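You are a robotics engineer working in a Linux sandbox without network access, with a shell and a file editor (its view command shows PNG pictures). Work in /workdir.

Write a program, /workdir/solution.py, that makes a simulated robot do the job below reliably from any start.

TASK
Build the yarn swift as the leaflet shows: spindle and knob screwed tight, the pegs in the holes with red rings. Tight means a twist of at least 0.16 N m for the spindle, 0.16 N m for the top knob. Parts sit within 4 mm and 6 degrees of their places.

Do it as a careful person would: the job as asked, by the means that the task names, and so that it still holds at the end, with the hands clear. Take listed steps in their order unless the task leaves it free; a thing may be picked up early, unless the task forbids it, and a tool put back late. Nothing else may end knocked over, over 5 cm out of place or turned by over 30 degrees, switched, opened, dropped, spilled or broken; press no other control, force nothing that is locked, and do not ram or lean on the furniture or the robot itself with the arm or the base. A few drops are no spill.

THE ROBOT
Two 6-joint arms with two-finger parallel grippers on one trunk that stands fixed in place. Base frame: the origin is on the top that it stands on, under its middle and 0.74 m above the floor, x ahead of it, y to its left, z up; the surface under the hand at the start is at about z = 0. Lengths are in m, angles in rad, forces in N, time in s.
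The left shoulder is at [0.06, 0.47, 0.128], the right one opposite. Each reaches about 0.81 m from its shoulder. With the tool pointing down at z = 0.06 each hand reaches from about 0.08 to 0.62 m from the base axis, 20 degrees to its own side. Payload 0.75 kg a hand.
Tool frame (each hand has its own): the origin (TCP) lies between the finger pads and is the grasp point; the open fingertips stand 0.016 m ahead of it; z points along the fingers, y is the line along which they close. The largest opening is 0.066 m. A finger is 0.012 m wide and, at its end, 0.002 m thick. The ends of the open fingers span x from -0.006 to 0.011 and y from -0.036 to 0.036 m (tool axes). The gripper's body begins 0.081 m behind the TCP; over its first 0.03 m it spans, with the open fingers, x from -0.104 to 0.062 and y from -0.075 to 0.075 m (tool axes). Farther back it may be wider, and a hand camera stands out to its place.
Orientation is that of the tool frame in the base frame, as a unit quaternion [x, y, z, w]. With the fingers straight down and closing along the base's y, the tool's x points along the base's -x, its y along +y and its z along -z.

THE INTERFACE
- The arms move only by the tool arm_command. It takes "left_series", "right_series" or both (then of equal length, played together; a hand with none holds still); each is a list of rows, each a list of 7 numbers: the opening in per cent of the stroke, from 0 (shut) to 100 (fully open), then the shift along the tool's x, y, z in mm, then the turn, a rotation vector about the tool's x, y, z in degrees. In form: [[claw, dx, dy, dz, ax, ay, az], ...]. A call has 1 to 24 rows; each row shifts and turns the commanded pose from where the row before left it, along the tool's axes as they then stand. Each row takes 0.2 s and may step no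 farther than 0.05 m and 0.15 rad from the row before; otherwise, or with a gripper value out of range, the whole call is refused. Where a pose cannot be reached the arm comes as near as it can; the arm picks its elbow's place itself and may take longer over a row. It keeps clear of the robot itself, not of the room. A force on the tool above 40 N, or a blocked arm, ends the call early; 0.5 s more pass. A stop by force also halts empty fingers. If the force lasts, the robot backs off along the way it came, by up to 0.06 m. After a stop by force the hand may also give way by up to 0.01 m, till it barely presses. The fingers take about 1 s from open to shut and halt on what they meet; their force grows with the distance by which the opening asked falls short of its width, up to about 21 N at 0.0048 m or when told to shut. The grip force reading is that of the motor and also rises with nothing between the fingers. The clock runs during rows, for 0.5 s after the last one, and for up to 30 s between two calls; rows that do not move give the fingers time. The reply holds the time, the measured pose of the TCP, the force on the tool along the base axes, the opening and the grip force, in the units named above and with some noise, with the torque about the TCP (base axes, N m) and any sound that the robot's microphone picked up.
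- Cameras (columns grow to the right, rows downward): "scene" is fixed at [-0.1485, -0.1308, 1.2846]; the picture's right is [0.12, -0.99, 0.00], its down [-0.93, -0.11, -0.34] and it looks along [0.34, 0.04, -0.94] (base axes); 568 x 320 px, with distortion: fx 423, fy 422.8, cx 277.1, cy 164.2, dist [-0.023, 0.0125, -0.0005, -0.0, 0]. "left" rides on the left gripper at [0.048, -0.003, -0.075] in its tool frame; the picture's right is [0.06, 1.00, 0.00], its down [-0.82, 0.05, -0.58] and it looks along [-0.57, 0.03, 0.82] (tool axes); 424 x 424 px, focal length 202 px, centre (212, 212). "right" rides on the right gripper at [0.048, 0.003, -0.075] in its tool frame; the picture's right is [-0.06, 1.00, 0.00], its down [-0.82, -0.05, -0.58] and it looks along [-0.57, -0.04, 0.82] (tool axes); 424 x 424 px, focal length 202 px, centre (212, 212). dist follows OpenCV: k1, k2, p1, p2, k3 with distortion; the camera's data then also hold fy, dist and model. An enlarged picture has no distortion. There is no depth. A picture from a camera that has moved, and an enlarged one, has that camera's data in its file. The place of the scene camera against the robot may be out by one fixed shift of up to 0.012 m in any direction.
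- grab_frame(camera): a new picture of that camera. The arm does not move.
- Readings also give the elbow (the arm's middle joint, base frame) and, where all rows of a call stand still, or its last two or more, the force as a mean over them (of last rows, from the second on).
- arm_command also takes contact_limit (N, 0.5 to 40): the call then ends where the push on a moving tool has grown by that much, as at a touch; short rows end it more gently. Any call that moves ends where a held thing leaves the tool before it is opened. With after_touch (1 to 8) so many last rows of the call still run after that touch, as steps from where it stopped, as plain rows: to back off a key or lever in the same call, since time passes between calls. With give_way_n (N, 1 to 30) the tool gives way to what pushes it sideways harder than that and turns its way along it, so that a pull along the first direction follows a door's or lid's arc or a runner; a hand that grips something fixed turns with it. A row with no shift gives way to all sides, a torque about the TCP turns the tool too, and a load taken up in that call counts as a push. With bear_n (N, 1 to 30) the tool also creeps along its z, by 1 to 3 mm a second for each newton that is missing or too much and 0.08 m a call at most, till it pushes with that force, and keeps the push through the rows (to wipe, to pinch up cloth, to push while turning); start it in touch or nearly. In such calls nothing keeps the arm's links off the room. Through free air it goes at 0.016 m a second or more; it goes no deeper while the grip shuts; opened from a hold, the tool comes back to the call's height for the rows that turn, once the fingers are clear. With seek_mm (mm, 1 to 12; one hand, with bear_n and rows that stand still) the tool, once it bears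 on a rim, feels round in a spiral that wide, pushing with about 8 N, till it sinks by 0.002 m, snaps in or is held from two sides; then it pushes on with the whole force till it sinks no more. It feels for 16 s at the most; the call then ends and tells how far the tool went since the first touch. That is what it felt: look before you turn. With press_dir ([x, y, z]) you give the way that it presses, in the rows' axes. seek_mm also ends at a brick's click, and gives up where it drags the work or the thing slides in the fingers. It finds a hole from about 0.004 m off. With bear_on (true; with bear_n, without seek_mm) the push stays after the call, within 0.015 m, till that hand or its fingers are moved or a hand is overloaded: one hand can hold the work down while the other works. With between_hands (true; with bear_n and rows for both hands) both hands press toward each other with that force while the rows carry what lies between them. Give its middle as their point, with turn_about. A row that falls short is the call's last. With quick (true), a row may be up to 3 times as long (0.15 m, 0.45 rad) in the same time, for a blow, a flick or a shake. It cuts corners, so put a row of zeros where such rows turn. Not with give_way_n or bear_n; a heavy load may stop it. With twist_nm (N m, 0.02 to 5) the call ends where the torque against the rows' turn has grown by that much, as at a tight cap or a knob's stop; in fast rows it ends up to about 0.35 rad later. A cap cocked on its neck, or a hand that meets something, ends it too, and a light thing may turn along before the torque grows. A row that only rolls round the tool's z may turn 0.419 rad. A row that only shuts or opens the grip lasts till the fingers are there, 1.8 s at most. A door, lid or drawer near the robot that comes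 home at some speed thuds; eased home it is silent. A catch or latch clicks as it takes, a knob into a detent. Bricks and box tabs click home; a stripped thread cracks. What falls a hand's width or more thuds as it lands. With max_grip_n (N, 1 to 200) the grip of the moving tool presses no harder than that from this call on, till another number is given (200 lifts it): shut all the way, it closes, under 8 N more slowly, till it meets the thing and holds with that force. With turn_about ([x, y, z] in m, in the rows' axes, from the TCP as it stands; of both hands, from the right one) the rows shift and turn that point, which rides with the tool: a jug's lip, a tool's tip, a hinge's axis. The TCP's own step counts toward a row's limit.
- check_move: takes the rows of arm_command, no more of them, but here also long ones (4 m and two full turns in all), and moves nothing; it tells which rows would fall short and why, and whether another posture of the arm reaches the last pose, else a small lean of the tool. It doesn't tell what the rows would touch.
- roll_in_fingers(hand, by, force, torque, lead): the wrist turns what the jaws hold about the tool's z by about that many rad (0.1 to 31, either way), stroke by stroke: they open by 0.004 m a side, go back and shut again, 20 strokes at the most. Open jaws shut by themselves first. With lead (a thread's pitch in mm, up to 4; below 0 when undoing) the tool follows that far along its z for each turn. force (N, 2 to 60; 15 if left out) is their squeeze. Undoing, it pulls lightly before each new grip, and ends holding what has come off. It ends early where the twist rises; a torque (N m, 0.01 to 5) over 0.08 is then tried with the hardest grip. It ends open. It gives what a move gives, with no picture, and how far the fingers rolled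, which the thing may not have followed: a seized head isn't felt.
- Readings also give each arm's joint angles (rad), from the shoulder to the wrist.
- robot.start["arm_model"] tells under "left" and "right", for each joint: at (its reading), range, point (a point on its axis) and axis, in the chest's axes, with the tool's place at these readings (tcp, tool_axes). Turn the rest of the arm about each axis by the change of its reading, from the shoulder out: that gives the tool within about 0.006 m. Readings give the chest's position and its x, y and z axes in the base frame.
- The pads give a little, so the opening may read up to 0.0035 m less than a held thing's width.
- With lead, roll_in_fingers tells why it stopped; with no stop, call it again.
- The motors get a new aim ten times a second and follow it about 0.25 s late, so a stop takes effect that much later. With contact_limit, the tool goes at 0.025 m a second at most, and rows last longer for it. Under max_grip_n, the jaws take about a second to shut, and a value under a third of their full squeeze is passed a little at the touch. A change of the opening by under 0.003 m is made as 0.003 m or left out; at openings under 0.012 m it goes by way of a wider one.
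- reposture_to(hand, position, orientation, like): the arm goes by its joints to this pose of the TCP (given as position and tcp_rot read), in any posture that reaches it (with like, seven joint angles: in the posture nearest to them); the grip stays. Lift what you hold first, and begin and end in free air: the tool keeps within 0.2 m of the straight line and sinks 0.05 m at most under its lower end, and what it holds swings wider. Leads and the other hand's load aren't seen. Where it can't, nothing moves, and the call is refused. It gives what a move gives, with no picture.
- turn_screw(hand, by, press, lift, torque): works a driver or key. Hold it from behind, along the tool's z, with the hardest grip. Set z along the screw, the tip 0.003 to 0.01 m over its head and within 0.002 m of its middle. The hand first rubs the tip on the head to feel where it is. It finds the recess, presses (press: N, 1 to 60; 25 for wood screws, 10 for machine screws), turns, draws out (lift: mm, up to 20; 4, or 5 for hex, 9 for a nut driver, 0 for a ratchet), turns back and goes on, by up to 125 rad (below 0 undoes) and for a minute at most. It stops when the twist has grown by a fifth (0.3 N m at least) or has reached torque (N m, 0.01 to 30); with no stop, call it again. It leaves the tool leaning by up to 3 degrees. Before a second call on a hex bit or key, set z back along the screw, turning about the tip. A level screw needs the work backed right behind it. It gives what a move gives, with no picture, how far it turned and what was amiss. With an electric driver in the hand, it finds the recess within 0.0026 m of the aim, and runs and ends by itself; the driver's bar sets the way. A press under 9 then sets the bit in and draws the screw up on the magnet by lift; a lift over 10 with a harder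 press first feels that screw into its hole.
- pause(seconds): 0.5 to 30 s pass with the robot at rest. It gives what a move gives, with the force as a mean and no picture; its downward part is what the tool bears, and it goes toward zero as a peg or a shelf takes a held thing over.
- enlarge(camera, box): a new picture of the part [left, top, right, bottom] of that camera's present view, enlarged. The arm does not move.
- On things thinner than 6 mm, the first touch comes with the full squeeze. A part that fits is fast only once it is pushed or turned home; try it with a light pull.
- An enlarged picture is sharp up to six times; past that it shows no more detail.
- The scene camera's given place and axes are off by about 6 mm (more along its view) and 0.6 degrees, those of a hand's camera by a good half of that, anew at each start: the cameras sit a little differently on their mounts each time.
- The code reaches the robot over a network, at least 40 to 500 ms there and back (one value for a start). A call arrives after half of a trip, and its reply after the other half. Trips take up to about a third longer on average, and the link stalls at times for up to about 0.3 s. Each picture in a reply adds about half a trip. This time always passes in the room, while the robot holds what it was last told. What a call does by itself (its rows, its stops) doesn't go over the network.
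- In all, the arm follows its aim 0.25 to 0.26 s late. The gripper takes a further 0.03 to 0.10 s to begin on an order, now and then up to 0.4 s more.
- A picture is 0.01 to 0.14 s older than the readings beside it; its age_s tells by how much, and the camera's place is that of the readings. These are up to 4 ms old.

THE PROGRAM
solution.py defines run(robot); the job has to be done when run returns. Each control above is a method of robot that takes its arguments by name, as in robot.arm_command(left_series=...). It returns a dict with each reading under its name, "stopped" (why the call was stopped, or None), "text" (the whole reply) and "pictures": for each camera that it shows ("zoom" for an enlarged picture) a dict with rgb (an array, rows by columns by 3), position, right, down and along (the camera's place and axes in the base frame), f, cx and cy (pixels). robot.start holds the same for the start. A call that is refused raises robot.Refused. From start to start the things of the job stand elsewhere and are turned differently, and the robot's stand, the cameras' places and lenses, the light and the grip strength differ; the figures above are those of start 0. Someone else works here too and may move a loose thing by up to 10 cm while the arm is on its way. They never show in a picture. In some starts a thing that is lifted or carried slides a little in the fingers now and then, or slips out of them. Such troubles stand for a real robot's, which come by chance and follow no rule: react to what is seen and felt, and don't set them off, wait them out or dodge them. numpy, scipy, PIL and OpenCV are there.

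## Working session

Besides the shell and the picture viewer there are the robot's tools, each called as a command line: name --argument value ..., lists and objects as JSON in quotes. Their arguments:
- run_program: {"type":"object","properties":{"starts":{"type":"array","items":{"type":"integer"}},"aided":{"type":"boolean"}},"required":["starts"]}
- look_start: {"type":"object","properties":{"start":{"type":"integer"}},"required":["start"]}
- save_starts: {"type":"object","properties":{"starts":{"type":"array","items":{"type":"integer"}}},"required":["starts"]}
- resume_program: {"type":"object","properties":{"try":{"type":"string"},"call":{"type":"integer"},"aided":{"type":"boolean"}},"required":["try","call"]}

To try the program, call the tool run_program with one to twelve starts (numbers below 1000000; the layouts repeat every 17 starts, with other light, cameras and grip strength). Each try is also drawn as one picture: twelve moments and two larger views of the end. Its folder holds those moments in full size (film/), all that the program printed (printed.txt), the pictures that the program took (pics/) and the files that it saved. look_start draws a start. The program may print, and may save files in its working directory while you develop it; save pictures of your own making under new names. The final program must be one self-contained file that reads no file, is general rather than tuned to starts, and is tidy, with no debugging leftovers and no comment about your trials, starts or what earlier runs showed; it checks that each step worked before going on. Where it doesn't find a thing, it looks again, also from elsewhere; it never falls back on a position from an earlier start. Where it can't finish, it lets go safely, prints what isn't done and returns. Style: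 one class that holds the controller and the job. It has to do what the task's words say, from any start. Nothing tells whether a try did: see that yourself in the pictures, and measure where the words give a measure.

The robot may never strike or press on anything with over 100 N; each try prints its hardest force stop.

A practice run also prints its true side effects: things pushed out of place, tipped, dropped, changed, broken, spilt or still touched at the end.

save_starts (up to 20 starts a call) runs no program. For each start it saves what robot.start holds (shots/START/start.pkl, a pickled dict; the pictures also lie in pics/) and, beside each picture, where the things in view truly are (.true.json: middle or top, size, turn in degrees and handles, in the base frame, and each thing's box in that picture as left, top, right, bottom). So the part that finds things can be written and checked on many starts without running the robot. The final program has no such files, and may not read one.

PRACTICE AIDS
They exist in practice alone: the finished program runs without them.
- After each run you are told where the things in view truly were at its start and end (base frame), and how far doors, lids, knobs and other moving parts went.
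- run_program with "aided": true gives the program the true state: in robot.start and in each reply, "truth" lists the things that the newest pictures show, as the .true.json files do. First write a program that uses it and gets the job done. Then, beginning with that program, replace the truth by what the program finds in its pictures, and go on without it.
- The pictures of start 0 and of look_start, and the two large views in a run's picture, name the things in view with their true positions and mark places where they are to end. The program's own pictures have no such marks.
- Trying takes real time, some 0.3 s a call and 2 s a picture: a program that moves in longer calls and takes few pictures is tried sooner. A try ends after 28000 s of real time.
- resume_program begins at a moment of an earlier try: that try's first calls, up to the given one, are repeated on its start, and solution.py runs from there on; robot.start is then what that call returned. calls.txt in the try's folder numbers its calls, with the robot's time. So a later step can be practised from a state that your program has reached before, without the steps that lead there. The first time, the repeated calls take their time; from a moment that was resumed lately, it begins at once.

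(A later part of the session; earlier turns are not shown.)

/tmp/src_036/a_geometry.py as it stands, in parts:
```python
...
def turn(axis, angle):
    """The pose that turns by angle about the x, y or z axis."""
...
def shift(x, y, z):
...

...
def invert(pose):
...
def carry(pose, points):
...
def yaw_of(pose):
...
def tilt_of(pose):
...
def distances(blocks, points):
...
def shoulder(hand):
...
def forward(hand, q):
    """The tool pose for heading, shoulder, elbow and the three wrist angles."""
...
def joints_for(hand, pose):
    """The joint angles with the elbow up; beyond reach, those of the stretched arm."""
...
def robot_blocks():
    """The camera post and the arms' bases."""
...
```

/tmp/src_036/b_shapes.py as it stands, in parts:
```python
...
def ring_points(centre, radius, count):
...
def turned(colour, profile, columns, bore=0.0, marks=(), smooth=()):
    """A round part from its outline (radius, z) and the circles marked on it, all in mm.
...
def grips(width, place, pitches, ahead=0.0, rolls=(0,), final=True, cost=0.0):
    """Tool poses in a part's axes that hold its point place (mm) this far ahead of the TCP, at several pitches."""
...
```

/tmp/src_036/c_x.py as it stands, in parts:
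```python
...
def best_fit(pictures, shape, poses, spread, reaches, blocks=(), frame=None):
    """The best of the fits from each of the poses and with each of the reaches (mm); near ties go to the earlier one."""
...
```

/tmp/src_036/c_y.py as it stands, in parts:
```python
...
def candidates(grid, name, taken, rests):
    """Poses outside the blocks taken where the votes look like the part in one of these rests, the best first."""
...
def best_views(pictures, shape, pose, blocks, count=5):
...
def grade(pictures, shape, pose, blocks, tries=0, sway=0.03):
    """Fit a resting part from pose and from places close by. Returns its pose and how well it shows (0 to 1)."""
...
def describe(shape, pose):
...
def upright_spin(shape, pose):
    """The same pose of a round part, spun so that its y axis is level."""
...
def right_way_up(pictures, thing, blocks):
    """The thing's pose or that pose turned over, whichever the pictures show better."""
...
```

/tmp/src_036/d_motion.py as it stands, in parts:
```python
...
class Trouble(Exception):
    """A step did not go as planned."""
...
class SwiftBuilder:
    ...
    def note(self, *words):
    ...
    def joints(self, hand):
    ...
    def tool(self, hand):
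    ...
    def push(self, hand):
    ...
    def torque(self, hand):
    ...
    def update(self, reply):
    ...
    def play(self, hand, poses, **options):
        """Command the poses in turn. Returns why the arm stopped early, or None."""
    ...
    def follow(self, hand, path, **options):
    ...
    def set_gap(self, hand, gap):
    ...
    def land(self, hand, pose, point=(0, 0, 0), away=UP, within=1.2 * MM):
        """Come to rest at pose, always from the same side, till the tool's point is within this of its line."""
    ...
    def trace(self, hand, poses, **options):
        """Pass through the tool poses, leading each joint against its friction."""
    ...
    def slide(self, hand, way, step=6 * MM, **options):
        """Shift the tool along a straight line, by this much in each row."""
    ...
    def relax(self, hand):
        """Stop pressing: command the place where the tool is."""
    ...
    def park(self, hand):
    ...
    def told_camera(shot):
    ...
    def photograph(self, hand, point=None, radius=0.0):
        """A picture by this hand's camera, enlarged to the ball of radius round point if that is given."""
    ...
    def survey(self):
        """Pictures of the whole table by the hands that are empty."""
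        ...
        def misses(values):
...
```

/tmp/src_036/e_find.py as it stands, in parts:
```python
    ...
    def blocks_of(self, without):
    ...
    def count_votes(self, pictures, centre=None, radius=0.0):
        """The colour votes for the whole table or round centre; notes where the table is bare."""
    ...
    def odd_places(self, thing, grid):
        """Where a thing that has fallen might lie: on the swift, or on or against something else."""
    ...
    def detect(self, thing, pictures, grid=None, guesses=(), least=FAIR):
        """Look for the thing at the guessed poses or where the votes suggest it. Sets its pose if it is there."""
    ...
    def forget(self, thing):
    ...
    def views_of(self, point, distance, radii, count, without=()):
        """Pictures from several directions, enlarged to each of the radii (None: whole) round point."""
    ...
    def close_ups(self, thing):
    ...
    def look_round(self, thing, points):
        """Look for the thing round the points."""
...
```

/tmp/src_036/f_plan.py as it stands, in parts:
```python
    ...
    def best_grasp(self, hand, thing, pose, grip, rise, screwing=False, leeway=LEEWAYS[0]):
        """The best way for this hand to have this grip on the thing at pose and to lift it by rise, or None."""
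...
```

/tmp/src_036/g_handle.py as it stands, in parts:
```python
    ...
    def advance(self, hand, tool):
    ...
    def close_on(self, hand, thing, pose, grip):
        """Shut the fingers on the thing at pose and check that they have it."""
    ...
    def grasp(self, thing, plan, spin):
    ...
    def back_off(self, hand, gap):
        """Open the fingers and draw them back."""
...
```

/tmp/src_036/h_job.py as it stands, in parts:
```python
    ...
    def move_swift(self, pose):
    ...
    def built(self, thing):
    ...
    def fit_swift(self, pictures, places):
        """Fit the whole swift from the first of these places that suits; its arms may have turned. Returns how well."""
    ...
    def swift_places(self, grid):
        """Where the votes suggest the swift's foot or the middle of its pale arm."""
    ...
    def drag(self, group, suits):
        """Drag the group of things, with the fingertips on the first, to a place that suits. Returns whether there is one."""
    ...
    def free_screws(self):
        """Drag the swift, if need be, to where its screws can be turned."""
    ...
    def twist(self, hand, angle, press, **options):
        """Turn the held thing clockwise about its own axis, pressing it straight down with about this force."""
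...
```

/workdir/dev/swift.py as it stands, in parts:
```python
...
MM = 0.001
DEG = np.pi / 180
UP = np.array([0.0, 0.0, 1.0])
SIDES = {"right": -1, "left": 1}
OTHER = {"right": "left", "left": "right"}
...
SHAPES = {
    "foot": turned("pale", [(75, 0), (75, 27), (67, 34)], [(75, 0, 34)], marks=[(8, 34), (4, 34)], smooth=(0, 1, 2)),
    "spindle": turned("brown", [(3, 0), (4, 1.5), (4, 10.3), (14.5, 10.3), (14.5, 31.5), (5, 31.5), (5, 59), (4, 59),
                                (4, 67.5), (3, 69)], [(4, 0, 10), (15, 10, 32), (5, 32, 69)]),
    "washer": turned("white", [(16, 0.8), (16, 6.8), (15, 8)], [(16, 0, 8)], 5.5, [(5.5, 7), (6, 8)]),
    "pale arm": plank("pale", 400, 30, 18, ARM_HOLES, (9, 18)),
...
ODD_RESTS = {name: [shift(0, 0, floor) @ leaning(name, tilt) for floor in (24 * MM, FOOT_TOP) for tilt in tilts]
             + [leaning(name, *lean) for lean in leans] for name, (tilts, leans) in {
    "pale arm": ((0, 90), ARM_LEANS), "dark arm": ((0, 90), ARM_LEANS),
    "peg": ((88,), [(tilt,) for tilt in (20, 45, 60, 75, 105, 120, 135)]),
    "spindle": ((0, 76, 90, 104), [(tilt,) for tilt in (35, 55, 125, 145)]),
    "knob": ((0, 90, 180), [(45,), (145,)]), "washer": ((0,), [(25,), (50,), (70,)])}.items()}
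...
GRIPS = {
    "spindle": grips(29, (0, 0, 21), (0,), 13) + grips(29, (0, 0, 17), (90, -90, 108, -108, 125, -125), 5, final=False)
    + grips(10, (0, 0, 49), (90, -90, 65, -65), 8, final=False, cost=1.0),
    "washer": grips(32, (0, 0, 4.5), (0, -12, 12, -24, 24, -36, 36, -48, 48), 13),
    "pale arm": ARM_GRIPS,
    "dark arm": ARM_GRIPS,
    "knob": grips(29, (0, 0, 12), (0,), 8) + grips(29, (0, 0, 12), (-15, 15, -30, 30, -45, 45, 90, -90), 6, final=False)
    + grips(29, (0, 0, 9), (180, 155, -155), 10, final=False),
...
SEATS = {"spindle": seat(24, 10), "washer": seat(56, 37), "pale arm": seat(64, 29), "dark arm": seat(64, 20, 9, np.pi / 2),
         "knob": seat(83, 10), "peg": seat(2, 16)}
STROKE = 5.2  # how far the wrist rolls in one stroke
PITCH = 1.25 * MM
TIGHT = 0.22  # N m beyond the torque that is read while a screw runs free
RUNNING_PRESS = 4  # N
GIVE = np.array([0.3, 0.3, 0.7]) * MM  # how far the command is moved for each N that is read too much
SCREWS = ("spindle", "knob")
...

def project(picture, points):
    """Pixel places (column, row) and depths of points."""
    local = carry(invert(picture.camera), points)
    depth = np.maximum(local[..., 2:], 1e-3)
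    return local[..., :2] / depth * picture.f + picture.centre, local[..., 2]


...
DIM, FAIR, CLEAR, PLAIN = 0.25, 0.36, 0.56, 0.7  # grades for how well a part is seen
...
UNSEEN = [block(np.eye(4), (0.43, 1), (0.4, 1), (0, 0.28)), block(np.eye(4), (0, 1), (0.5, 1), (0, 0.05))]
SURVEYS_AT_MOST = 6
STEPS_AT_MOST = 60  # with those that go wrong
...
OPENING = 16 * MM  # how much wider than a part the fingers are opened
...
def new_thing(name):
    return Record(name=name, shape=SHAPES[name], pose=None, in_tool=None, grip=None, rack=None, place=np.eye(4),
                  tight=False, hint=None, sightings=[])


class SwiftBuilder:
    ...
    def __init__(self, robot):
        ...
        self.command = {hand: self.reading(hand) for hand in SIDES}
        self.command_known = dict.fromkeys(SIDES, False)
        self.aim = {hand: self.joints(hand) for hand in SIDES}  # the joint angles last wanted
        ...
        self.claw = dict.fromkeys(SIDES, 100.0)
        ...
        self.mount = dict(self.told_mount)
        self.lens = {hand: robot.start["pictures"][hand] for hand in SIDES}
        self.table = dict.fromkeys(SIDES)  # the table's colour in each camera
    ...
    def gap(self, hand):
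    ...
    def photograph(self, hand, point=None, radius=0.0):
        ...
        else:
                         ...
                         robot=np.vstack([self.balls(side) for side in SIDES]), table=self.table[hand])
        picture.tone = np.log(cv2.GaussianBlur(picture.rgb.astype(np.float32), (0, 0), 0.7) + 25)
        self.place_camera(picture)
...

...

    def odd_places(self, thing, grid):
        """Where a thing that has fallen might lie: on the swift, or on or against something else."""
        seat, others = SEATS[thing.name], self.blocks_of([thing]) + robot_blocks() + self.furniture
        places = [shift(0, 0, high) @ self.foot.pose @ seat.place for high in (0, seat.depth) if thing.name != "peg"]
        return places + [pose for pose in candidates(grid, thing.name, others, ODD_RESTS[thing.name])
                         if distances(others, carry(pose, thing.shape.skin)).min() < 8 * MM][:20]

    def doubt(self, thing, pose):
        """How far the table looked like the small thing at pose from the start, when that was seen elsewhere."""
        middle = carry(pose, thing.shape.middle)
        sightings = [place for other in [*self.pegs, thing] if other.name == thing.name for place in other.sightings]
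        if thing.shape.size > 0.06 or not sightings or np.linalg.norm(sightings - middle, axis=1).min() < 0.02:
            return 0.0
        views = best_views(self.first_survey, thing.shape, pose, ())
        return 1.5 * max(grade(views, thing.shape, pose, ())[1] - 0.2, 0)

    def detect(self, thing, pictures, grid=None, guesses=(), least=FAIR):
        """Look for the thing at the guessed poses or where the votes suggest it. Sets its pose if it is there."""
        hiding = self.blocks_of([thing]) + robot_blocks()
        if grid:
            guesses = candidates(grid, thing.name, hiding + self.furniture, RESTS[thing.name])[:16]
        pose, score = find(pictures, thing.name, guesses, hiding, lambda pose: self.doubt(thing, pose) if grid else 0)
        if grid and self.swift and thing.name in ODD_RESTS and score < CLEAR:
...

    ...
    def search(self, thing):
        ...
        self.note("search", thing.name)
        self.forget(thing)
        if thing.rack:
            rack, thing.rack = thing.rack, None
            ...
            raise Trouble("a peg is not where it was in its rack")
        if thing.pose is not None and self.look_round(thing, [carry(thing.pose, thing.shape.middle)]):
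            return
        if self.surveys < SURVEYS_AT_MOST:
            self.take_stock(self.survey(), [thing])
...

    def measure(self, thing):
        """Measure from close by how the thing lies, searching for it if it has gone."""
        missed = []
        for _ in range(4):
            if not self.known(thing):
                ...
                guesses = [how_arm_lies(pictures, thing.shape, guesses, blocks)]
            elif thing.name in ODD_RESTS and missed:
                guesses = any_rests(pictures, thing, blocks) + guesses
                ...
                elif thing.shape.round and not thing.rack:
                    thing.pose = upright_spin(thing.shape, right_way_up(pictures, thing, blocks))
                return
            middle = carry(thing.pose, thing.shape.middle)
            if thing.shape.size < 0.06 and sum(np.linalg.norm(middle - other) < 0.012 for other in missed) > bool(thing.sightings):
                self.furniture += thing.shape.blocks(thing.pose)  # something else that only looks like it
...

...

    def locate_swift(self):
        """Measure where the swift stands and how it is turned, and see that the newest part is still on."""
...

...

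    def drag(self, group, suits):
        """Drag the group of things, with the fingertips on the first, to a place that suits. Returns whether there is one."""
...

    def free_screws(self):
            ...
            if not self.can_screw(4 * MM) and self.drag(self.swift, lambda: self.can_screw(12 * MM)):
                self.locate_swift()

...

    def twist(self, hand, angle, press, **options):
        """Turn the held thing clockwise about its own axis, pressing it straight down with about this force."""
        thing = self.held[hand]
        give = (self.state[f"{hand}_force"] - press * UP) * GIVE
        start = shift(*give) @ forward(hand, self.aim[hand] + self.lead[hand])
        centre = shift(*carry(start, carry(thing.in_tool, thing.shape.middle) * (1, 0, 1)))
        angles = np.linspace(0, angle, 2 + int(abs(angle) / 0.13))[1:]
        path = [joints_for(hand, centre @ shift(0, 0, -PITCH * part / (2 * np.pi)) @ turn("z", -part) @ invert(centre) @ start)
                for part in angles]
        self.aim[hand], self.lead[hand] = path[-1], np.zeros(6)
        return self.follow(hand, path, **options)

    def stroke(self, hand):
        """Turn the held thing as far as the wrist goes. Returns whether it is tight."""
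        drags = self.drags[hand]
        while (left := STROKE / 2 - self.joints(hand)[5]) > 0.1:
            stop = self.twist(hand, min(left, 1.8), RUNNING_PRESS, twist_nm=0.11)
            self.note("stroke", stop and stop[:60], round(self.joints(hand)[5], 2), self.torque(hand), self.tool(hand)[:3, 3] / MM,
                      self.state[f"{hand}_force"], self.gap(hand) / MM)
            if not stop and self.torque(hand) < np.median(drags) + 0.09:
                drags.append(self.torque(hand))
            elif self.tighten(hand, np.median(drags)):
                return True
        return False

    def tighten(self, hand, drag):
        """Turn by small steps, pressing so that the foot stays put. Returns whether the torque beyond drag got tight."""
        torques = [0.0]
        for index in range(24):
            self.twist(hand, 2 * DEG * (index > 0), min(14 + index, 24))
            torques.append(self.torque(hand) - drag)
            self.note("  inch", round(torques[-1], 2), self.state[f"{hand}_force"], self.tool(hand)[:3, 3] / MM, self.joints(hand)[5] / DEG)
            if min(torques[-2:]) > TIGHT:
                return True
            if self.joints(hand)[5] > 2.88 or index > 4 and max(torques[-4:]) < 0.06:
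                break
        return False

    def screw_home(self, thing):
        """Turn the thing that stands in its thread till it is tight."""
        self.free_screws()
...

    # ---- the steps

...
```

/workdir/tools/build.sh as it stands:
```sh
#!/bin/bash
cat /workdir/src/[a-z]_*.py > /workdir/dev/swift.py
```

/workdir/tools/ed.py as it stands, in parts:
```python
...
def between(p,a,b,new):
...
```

```bash
cd /workdir && cat > /tmp/e.py <<'E'
from tools.ed import *
# --- stillness, checks
between('h_job','    def locate_swift(self):','    def drag(self','''    def await_rest(self):
        """Wait till the scene camera shows the swift's arms at rest: they run on for long after the least push."""
        shot = self.lens["scene"]
        view = Record(camera=self.told_camera(shot), f=shot["f"], centre=(shot["cx"], shot["cy"]))
        place, depth = project(view, self.foot.pose[:3, 3] + 0.08 * UP)
        half = 0.22 * shot["f"] / depth
        box = np.clip([*place - half, *place + half], 0, shot["rgb"].shape[1::-1] * 2).astype(int).tolist()
        before = None
        for index in range(20):
            self.update(self.robot.pause(seconds=min(1 + 2 * index, 10)))
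            now = tone_of(self.robot.enlarge(camera="scene", box=box)["pictures"]["zoom"]["rgb"], 2)
            if index:
                self.note("rest", [share_changed(before, now, least) * 1000 for least in (0.02, 0.03, 0.05, 0.08)])
            if index and share_changed(before, now) < 0.0005:
                break
            before = now

    def locate_swift(self):
        """Measure where the swift stands and how it is turned. Returns the pictures that show it."""
        if self.built(self.parts["pale arm"]):
            self.await_rest()
        for attempt in range(4):
            pictures, centre = self.close_ups(self.foot), self.foot.pose[:3, 3]
            if self.fit_swift(pictures, [centre]):
                return pictures
            if attempt > 0:
                pictures += self.views_of(centre + 0.04 * UP, 0.3, [None], 4, self.swift) if attempt == 1 else self.survey()
            self.fit_swift(best_views(pictures, self.foot.shape, self.foot.pose, (), 6),
                           self.swift_places(self.count_votes(pictures, centre, 0.35)))
        raise Trouble("the swift can't be made out")

    def review(self):
        """Locate the swift and see that its newest part is still on."""
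        pictures, last = self.locate_swift(), self.swift[-1]
        if last is not self.foot and not last.tight:
            if grade(pictures, last.shape, last.pose, self.blocks_of([last]))[1] < DIM:
                self.check(last)

    def in_place(self, thing):
        """Whether a close look shows this part of the swift in its place."""
        pose, score = grade(self.close_ups(thing), thing.shape, thing.pose, self.blocks_of([thing]), 2)
        miss = carry(pose, thing.shape.middle) - carry(thing.pose, thing.shape.middle)
        self.note("check", thing.name, round(score, 2), miss / MM, round(tilt_of(pose) / DEG, 1))
        return score >= DIM and np.linalg.norm(miss) < 8 * MM and miss[2] < 3.5 * MM

    def check(self, thing):
        """Strike a part off the swift if it isn't in its place, even after the swift is located anew."""
        if not self.in_place(thing):
            self.locate_swift()
            if not self.in_place(thing):
                self.swift = [other for other in self.swift if other is not thing]
                raise Trouble(f"the {thing.name} is not in its place")

''')
sub('i_run','                    self.locate_swift()','                    self.review()')
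sub('d_motion','self.lens = {hand: robot.start["pictures"][hand] for hand in SIDES}','self.lens = robot.start["pictures"]')
sub('d_motion','picture.tone = np.log(cv2.GaussianBlur(picture.rgb.astype(np.float32), (0, 0), 0.7) + 25)','picture.tone = tone_of(picture.rgb)')
sub('c_vision','def project(picture','''def tone_of(rgb, blur=0.7):
    """The smoothed picture on a scale on which a change of light is a shift."""
    return np.log(cv2.GaussianBlur(np.asarray(rgb, np.float32), (0, 0), blur) + 25)


def share_changed(before, after, least=0.05):
    """The share of the pixels whose tone differs between two pictures."""
    change = (after - before).mean(2)
    return (np.abs(change - np.median(change)) > least).mean()


def project(picture''')
# --- screwing
between('h_job','    def twist(self','    # ---- the steps','''    def twist(self, hand, angle, press, **options):
        """Turn the held thing clockwise about its own axis, pressing it straight down with about this force."""
        thing, reach = self.held[hand], np.linalg.norm((self.tool(hand)[:3, 3] - shoulder(hand))[:2])
        give = (self.state[f"{hand}_force"] - press * UP) * (SIDE_GIVE, SIDE_GIVE, GIVE * reach**2)
        start = shift(*give) @ forward(hand, self.aim[hand] + self.lead[hand])
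        centre = shift(*carry(start, carry(thing.in_tool, thing.shape.middle) * (1, 0, 1)))
        angles = np.linspace(0, angle, 2 + int(abs(angle) / 0.13))[1:]
        path = [joints_for(hand, centre @ shift(0, 0, -LEAD * part) @ turn("z", -part) @ invert(centre) @ start)
                for part in angles]
        self.aim[hand], self.lead[hand] = path[-1], np.zeros(6)
        return self.follow(hand, path, **options)

    def stroke(self, hand):
        """Turn the held thing as far as the wrist goes, or till the fingers slide down it. Returns whether it is tight."""
        drags, floor = self.drags[hand], self.tool(hand)[2, 3] - MOST_SINK
        while (left := STROKE / 2 - self.joints(hand)[5]) > 0.1 and self.tool(hand)[2, 3] > floor:
            stop = self.twist(hand, min(left, 1.8), RUNNING_PRESS, twist_nm=0.11)
            self.note("stroke", stop and stop[:60], round(self.joints(hand)[5], 2), self.torque(hand), self.tool(hand)[:3, 3] / MM,
                      self.state[f"{hand}_force"], self.gap(hand) / MM)
            if not stop and self.torque(hand) < np.median(drags) + 0.09:
                drags.append(self.torque(hand))
            elif self.tighten(hand, np.median(drags), floor):
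                return True
        return False

    def tighten(self, hand, drag, floor):
        """Turn by small steps, pressing so that the foot stays put. Returns whether the torque beyond drag got tight."""
        torques = [0.0]
        for index in range(24):
            if self.twist(hand, 2 * DEG * (index > 0), min(14 + index, 22)):
                raise Trouble(f"the {hand} hand was stopped while it tightened")
            torques.append(self.torque(hand) - drag)
            self.note("  inch", round(torques[-1], 2), self.state[f"{hand}_force"], self.tool(hand)[:3, 3] / MM, self.joints(hand)[5] / DEG)
            if self.tool(hand)[2, 3] < floor:
                break
            if min(torques[-2:]) > TIGHT:
                return True
            if self.joints(hand)[5] > 2.88 or index > 4 and max(torques[-4:]) < 0.06:
                break
        return False

    def screw_home(self, thing):
        """Turn the thing that stands in its thread till it is tight."""
        self.free_screws()
        grip = GRIPS[thing.name][0]
        options = [self.best_grasp(hand, thing, thing.pose, grip, 0.01, True) for hand in SIDES]
        if not any(options):
            raise Trouble(f"the {thing.name} is out of reach")
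        best = min(filter(None, options), key=lambda option: option.cost)
        hand, home = best.hand, SEATS[thing.name].place
        self.park(OTHER[hand])
        self.grasp(thing, best, best.spin)
        spot, high = thing.pose[:3, 3], (thing.pose - self.foot.pose @ home)[2, 3]
        for _ in range(16):
            roll = self.joints(hand)[5]
            thing.tight = self.stroke(hand)
            if thing.tight:
                break
            high = max(high - LEAD * (self.joints(hand)[5] - roll), 0)
            thing.place = shift(0, 0, high) @ home
            self.note("height", high / MM)
            self.regrip(hand, grip)
            astray = (spot - thing.pose[:3, 3]) * (1, 1, 0)
            if np.linalg.norm(astray) > 7 * MM:  # the foot wanders under the strokes
                self.slide(hand, astray, 3 * MM, contact_limit=15)
                self.note("home", astray / MM, (spot - thing.pose[:3, 3]) / MM, self.state[f"{hand}_force"])
                self.relax(hand)
        self.back_off(hand, grip.width + OPENING)
        if not thing.tight:
            raise Trouble(f"the {thing.name} does not get tight")
        thing.place = home
        self.move_swift(self.foot.pose)

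    def regrip(self, hand, grip):
        """Open the fingers, roll the wrist back and take the thing in its thread anew."""
        thing = self.held[hand]
        x, y, _ = carry(self.tool(hand), thing.in_tool[:3, 3] * (1, 0, 1))
        self.move_swift(shift(x, y, self.foot.pose[2, 3]) @ turn("z", yaw_of(self.foot.pose)))
        self.relax(hand)
        self.held[hand] = None
        self.set_gap(hand, grip.width + 20 * MM)
        back = -STROKE / 2 - self.joints(hand)[5]
        self.aim[hand][5] += back
        self.play(hand, [self.command[hand] @ turn("z", angle) for angle in np.linspace(0, back, 16)[1:]])
        picture = self.photograph(hand, carry(thing.pose, thing.shape.middle), 0.04)
        places = [(0, 0, 0), *ring_points([0, 0, 0], 9 * MM, 8)[0]]  # an opening finger may take the thing along
        pose, quality = best_fit([picture], thing.shape, [shift(*place) @ thing.pose for place in places],
                                 (5 * MM, 5 * MM, 0.7 * MM, 0.003, 0.003, 1e-4), (3, 8))
        self.note("regrip", round(quality, 2), (pose - thing.pose)[:3, 3] / MM)
        if quality < FAIR:
            raise Trouble(f"the {thing.name} has left its place")
        pose = shift(*pose[:3, 3]) @ turn("z", yaw_of(self.tool(hand)) - yaw_of(grip.tool))
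        self.trace(hand, [shift(0, 0, height * MM) @ pose @ grip.tool for height in (3, 6, 6, 4, 2, 1, 0)])
        if np.linalg.norm((self.tool(hand) - pose @ grip.tool)[:2, 3]) > 1.8 * MM:
            self.land(hand, shift(0, 0, 2 * MM) @ pose @ grip.tool)
        self.advance(hand, pose @ grip.tool)
        self.close_on(hand, thing, pose, grip)

''')
sub('b_shapes','PITCH = 1.25 * MM','LEAD = 1.25 * MM / (2 * np.pi)  # how far a screw sinks for each radian\nMOST_SINK = 4.8 * MM  # in one stroke, so that the fingertips stay off what lies under the screw')
sub('b_shapes','GIVE = np.array([0.3, 0.3, 0.7]) * MM  # how far the command is moved for each N that is read too much',
 '# How far the command is moved for each N that is read too much: sideways, and upward per square metre of reach.\nSIDE_GIVE, GIVE = 0.3 * MM, 4.5 * MM')
sub('b_shapes','"knob": grips(29, (0, 0, 12), (0,), 8)','"knob": grips(29, (0, 0, 12), (0,), 9.5)')
# --- searching
sub('d_motion','sightings=[])','sightings=[], misses=[])')
sub('d_motion','SURVEYS_AT_MOST = 6','SURVEYS_AT_MOST = 8')
between('e_find','    def odd_places(','    def detect(','''    def odd_places(self, thing, grid):
        """Where a thing that has fallen might lie: on the swift, or on or against something else."""
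        seat, others = SEATS[thing.name], self.blocks_of([thing]) + robot_blocks() + self.furniture
        seats = [shift(0, 0, high) @ seat.place for high in (0, seat.depth)]
        places = [self.foot.pose @ place for place in (self.holes.values() if thing.name == "peg" else seats)]
        places = [pose for pose in places if thing.name != "peg" or distances(others, carry(pose, [0.05 * UP]))[0] > 0]
        return places + [pose for pose in candidates(grid, thing.name, others, ODD_RESTS[thing.name])
                         if distances(others, carry(pose, thing.shape.skin)).min() < 8 * MM][:20]

    def doubt(self, thing, pose):
        """How far to distrust a find: it was missed there, or that spot looked so when the thing was seen elsewhere."""
        middle = carry(pose, thing.shape.middle)
        if thing.shape.size > 0.06:
            return 0.0
        doubt = 0.12 * sum(np.linalg.norm(middle - place) < 0.02 for place in thing.misses)
        sightings = [place for other in [*self.pegs, thing] if other.name == thing.name for place in other.sightings]
        if sightings and np.linalg.norm(sightings - middle, axis=1).min() > 0.02:
            views = best_views(self.first_survey, thing.shape, pose, ())
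            doubt += 1.5 * max(grade(views, thing.shape, pose, ())[1] - 0.2, 0)
        return doubt

''')
sub('e_find','''        if thing.pose is not None and self.look_round(thing, [carry(thing.pose, thing.shape.middle)]):
            return
''','''        if thing.pose is not None:
            thing.misses.append(carry(thing.pose, thing.shape.middle))
            thing.pose = None
            if len(thing.misses) % 3 and self.look_round(thing, thing.misses[:1]):
                return
''')
sub('e_find','''        missed = []
        for _ in range(4):''','''        for _ in range(4):''')
sub('e_find','elif thing.name in ODD_RESTS and missed:','elif thing.name in ODD_RESTS and thing.misses:')
sub('e_find','''                    thing.pose = upright_spin(thing.shape, right_way_up(pictures, thing, blocks))
                return
''','''                    thing.pose = upright_spin(thing.shape, right_way_up(pictures, thing, blocks))
                thing.misses = []
                return
''')
between('e_find','''            middle = carry(thing.pose, thing.shape.middle)
            if thing.shape.size < 0.06 and sum''','''            self.forget(thing)
        raise''','')
E
PYTHONPATH=. python3 /tmp/e.py; grep -n "PITCH" src/*.py; grep -n "\.pose" src/*.py | grep -v "self.foot.pose" | grep -n "peg\.pose\|other\.pose\|arm\.pose" | cut -c1-170; python3 -c "
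import sys; sys.path.insert(0,'dev')
" ; tools/build.sh; cat > /tmp/a.py <<'E'
from dev.ds import *
print({k:round(s.size,3) for k,s in SHAPES.items()})
E
tools/py /tmp/a.py
```

```text
16:src/e_find.py:133:                place = arm.pose
46:src/h_job.py:142:                loose = [(distances(other.shape.blocks(other.pose), skin).min(), other) for other in self.parts.values()
58:src/h_job.py:274:        peg.pose, score = fit([picture], peg.shape, picture.tool @ peg.in_tool, (0.3 * MM, 0.3 * MM, MM, 0.02, 0.02, 1e-4), 2 * MM,
59:src/h_job.py:276:        peg.in_tool = invert(picture.tool) @ peg.pose
60:src/h_job.py:277:        self.note("peg", round(quality, 2), round(score, 2), (seen @ place - pose)[:3, 3] / MM, (peg.pose - seen @ place)[:3, 3] / MM)
61:src/h_job.py:288:                self.slide(hand, ((pose - peg.pose)[2, 3] + height) * UP, 3 * MM)
62:src/h_job.py:291:                    if peg.pose[2, 3] - hole[2] > most:
63:src/h_job.py:294:                if peg.pose[2, 3] - hole[2] > most:
64:src/h_job.py:298:            self.slide(hand, ((pose - peg.pose)[2, 3] + 35 * MM) * UP)
71:src/h_job.py:460:        point = carry(arm.pose, [side * 0.15, 0, 18 * MM])
72:src/h_job.py:464:                pose, quality = best_fit([picture], arm.shape, [arm.pose @ turn("y", tilt) for tilt in ROCKING],
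{'foot': np.float64(0.077), 'spindle': np.float64(0.037), 'washer': np.float64(0.016), 'pale arm': np.float64(0.201), 'dark arm': np.float64(0.201), 'knob': np.float64(0.019), 'peg': np.float64(0.054), 'rack': np.float64(0.081)}
```

```bash
cd /workdir && cat > dev/s_noise.py <<'E'
b.foot.pose=shift(0.3,-0.15,0)
enl=w.r.enlarge
b.await_rest()
r=w.enlarge(camera='scene',box=[200,50,350,200]); z=r['pictures']['zoom']; print(z['rgb'].shape,z['f'])
cv2.imwrite('z1.png',z['rgb'][...,::-1]); a=tone_of(z['rgb'],2)
for d in (0.3,0.6,1,2):
    w.pause(seconds=1); c=tone_of(cv2.warpAffine(w.enlarge(camera='scene',box=[200,50,350,200])['pictures']['zoom']['rgb'],np.float32([[1,0,d*.7],[0,1,d*.7]]),z['rgb'].shape[1::-1],borderMode=cv2.BORDER_REPLICATE),2)
    print(d,[round(share_changed(a,c,l)*1000,2) for l in (0.01,0.02,0.03,0.05,0.08)])
print(open('out.txt').read())
E
echo '{"script":"/workdir/dev/s_noise.py"}' > dev/cfg.json; tools/build.sh; cat solution.py
```

```text
import sys; sys.path.insert(0,'/workdir/dev')
from harness import run
```

run_program --starts '[110,109,116]'

```text
start 110: the program ran to its end; ended at 14 s after 13 calls; force stops 0; side effects: none; picture: runs/037_start110/film.png
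truly, at the start (base frame, m): swift foot middle [0.314, -0.141, 0.017], turned 175.0 degrees; thick washer middle [0.165, -0.046, 0.004], turned -35.0 degrees; pale arm middle [0.438, -0.134, 0.021], turned -89.0 degrees; dark arm middle [0.502, -0.134, 0.021], turned -89.0 degrees; yarn peg middle [0.343, 0.118, 0.061], turned 91.0 degrees; yarn peg middle [0.345, 0.018, 0.061], turned 91.0 degrees; yarn peg middle [0.269, -0.268, 0.061], turned 91.0 degrees; yarn peg middle [0.272, -0.368, 0.061], turned 91.0 degrees; spindle middle [0.302, 0.226, 0.015], turned -44.0 degrees; top knob middle [0.457, -0.382, 0.012], turned 104.0 degrees; spindle rack middle [0.344, 0.068, 0.012], turned -89.0 degrees; peg holder middle [0.271, -0.318, 0.012], turned -89.0 degrees; arm rest middle [0.47, -0.134, 0.006], turned -89.0 degrees; leaflet middle [0.641, -0.14, 0.133], turned -91.0 degrees; eye white middle [0.298, 0.429, 0.006], turned -90.0 degrees; lid frame middle [0.413, 0.455, 0.015], turned -90.0 degrees
truly, at the end (base frame, m): swift foot middle [0.314, -0.141, 0.017], turned 175.0 degrees; thick washer middle [0.165, -0.046, 0.004], turned -35.0 degrees; pale arm middle [0.438, -0.134, 0.021], turned -89.0 degrees; dark arm middle [0.502, -0.134, 0.021], turned -89.0 degrees; yarn peg middle [0.343, 0.118, 0.061], turned 91.0 degrees; yarn peg middle [0.345, 0.018, 0.061], turned 91.0 degrees; yarn peg middle [0.269, -0.268, 0.061], turned 91.0 degrees; yarn peg middle [0.272, -0.368, 0.061], turned 91.0 degrees; spindle middle [0.302, 0.226, 0.015], turned -44.0 degrees; top knob middle [0.457, -0.382, 0.012], turned 104.0 degrees; spindle rack middle [0.344, 0.068, 0.012], turned -89.0 degrees; peg holder middle [0.271, -0.318, 0.012], turned -89.0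 degrees; arm rest middle [0.47, -0.134, 0.006], turned -89.0 degrees; leaflet middle [0.641, -0.14, 0.133], turned -91.0 degrees; eye white middle [0.298, 0.429, 0.006], turned -90.0 degrees; lid frame middle [0.413, 0.455, 0.015], turned -90.0 degrees
(319, 568, 3) 794.4
0.3 [np.float64(285.11), np.float64(86.55), np.float64(29.47), np.float64(4.18), np.float64(0.04)]
0.6 [np.float64(366.03), np.float64(160.38), np.float64(84.3), np.float64(27.61), np.float64(5.05)]
1 [np.float64(452.92), np.float64(245.1), np.float64(157.93), np.float64(78.21), np.float64(29.06)]
2 [np.float64(573.94), np.float64(377.98), np.float64(280.14), np.float64(181.12), np.float64(105.89)]
4 6 rest [np.float64(26.226323457989317), np.float64(4.006799417192812), np.float64(0.10486114177226367), np.float64(0.0)]

start 109: the program ran to its end; ended at 13 s after 13 calls; force stops 0; side effects: none; picture: runs/037_start109/film.png
truly, at the start (base frame, m): swift foot middle [0.188, -0.125, 0.017], turned 165.0 degrees; thick washer middle [0.279, 0.287, 0.004], turned 112.0 degrees; pale arm middle [0.399, -0.111, 0.021], turned -91.0 degrees; dark arm middle [0.462, -0.112, 0.021], turned -91.0 degrees; yarn peg middle [0.287, 0.157, 0.061], turned 106.0 degrees; yarn peg middle [0.315, 0.061, 0.061], turned 106.0 degrees; yarn peg middle [0.303, -0.291, 0.061], turned 95.0 degrees; yarn peg middle [0.311, -0.391, 0.061], turned 95.0 degrees; spindle middle [0.3, 0.002, 0.015], turned -9.0 degrees; top knob middle [0.223, -0.329, 0.012], turned 34.0 degrees; spindle rack middle [0.301, 0.109, 0.012], turned -74.0 degrees; arm rest middle [0.43, -0.111, 0.006], turned -91.0 degrees; peg holder middle [0.307, -0.341, 0.012], turned -85.0 degrees; leaflet middle [0.595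, -0.1, 0.133], turned -90.0 degrees
truly, at the end (base frame, m): swift foot middle [0.188, -0.125, 0.017], turned 165.0 degrees; thick washer middle [0.279, 0.287, 0.004], turned 112.0 degrees; pale arm middle [0.399, -0.111, 0.021], turned -91.0 degrees; dark arm middle [0.462, -0.112, 0.021], turned -91.0 degrees; yarn peg middle [0.287, 0.157, 0.061], turned 106.0 degrees; yarn peg middle [0.315, 0.061, 0.061], turned 106.0 degrees; yarn peg middle [0.303, -0.291, 0.061], turned 95.0 degrees; yarn peg middle [0.311, -0.391, 0.061], turned 95.0 degrees; spindle middle [0.3, 0.002, 0.015], turned -9.0 degrees; top knob middle [0.223, -0.329, 0.012], turned 34.0 degrees; spindle rack middle [0.301, 0.109, 0.012], turned -74.0 degrees; arm rest middle [0.43, -0.111, 0.006], turned -91.0 degrees; peg holder middle [0.307, -0.341, 0.012], turned -85.0 degrees; leaflet middle [0.595, -0.1, 0.133], turned -90.0 degrees
(319, 568, 3) 898.0
0.3 [np.float64(242.04), np.float64(83.26), np.float64(34.79), np.float64(5.99), np.float64(0.29)]
0.6 [np.float64(303.03), np.float64(142.69), np.float64(84.66), np.float64(35.44), np.float64(9.22)]
1 [np.float64(377.3), np.float64(211.99), np.float64(143.74), np.float64(78.99), np.float64(37.42)]
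2 [np.float64(492.68), np.float64(323.52), np.float64(242.24), np.float64(163.5), np.float64(103.93)]
4 5 rest [np.float64(21.264735749922735), np.float64(4.2054836858139435), np.float64(0.16557022385094264), np.float64(0.0)]

start 116: the program ran to its end; ended at 16 s after 13 calls; force stops 0; side effects: none; picture: runs/037_start116/film.png
truly, at the start (base frame, m): swift foot middle [0.196, -0.1, 0.017], turned -76.0 degrees; thick washer middle [0.473, 0.217, 0.004], turned 180.0 degrees; pale arm middle [0.369, -0.12, 0.021], turned -87.0 degrees; dark arm middle [0.47, -0.046, 0.015], turned -87.0 degrees; yarn peg middle [0.288, 0.16, 0.061], turned 90.0 degrees; yarn peg middle [0.288, 0.06, 0.061], turned 90.0 degrees; yarn peg middle [0.293, -0.276, 0.061], turned 90.0 degrees; yarn peg middle [0.293, -0.376, 0.061], turned 90.0 degrees; spindle middle [0.214, 0.082, 0.015], turned -153.0 degrees; top knob middle [0.082, -0.237, 0.012], turned -12.0 degrees; spindle rack middle [0.288, 0.11, 0.012], turned -90.0 degrees; peg holder middle [0.293, -0.326, 0.012], turned -90.0 degrees; arm rest middle [0.401, -0.118, 0.006], turned -87.0 degrees; leaflet middle [0.596, -0.104, 0.133], turned -89.0 degrees
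truly, at the end (base frame, m): swift foot middle [0.196, -0.1, 0.017], turned -76.0 degrees; thick washer middle [0.473, 0.217, 0.004], turned 180.0 degrees; pale arm middle [0.369, -0.12, 0.021], turned -87.0 degrees; dark arm middle [0.47, -0.046, 0.015], turned -87.0 degrees; yarn peg middle [0.288, 0.16, 0.061], turned 90.0 degrees; yarn peg middle [0.288, 0.06, 0.061], turned 90.0 degrees; yarn peg middle [0.293, -0.276, 0.061], turned 90.0 degrees; yarn peg middle [0.293, -0.376, 0.061], turned 90.0 degrees; spindle middle [0.214, 0.082, 0.015], turned -153.0 degrees; top knob middle [0.082, -0.237, 0.012], turned -12.0 degrees; spindle rack middle [0.288, 0.11, 0.012], turned -90.0 degrees; peg holder middle [0.293, -0.326, 0.012], turned -90.0 degrees; arm rest middle [0.401, -0.118, 0.006], turned -87.0 degrees; leaflet middle [0.596, -0.104, 0.133], turned -89.0 degrees
(319, 568, 3) 755.2
0.3 [np.float64(162.13), np.float64(63.05), np.float64(25.92), np.float64(4.8), np.float64(0.35)]
0.6 [np.float64(262.9), np.float64(143.91), np.float64(85.34), np.float64(31.5), np.float64(7.73)]
1 [np.float64(352.47), np.float64(228.3), np.float64(160.09), np.float64(84.78), np.float64(34.74)]
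2 [np.float64(490.05), np.float64(352.03), np.float64(280.01), np.float64(191.78), np.float64(115.39)]
4 6 rest [np.float64(3.686696984414323), np.float64(0.6843569252505629), np.float64(0.10486114177226367), np.float64(0.0)]
```

```bash
cd /workdir && cat > /tmp/e.py <<'E'
from tools.ed import *
sub('h_job','for index in range(20):\n            self.update(self.robot.pause','for index in range(14):\n            self.update(self.robot.pause')
sub('h_job','[share_changed(before, now, least) * 1000 for least in (0.02, 0.03, 0.05, 0.08)]','np.array([share_changed(before, now, least) * 1000 for least in (0.03, 0.055, 0.08)])')
sub('h_job','< 0.0005','< 0.001')
sub('c_vision','least=0.05','least=0.055')
E
PYTHONPATH=. python3 /tmp/e.py; echo '{"recover":1,"troubles":12,"real":4000}' > dev/cfg.json; tools/build.sh; cat > /tmp/a.py <<'E'
from dev.ds import *
import traceback
# dry checks of the changed code paths on a checkpoint
b=ck('036_start110',719)
print(b.holes.keys(), [p.misses for p in b.pegs])
p=b.swift[-1]; b.swift=b.swift[:-1]; b.forget(p)
pics=[pic('036_start110',n) for n in (721,722,725,726) if os.path.exists(f'runs/036_start110/p/{n}.pkl')]
grid=b.count_votes(pics,b.foot.pose[:3,3],0.3)
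print([describe(p.shape,x) for x in b.odd_places(p,grid)[:3]])
p.misses=[carry(p.pose,p.shape.middle)]; print(b.doubt(p,p.pose))
print([ (0,0,0), *ring_points([0, 0, 0], 9 * MM, 8)[0]])
print([bool(b.best_grasp(h,b.parts['knob'],b.parts['knob'].pose,GRIPS['knob'][0],0.01,True)) for h in SIDES])
E
tools/py /tmp/a.py
```

```text
dict_keys([('pale arm', -1), ('pale arm', 1), ('dark arm', -1), ('dark arm', 1)]) [[], [], [], []]
[array([ 216.4, -231.9,  119.5, -147.4,    0.1]), array([ 451.7, -216.2,   32.7,   89.1,   88. ]), array([ 415.6, -260.9,   32.7,   29.7,   88. ])]
0.12
[(0, 0, 0), array([0.01, 0.  , 0.  ]), array([0.  , 0.01, 0.  ]), array([-0.  ,  0.01,  0.  ]), array([-0.01,  0.  ,  0.  ]), array([-0.01, -0.  ,  0.  ]), array([-0.  , -0.01,  0.  ]), array([ 0.  , -0.01,  0.  ]), array([ 0.01, -0.  ,  0.  ])]
[True, False]
```

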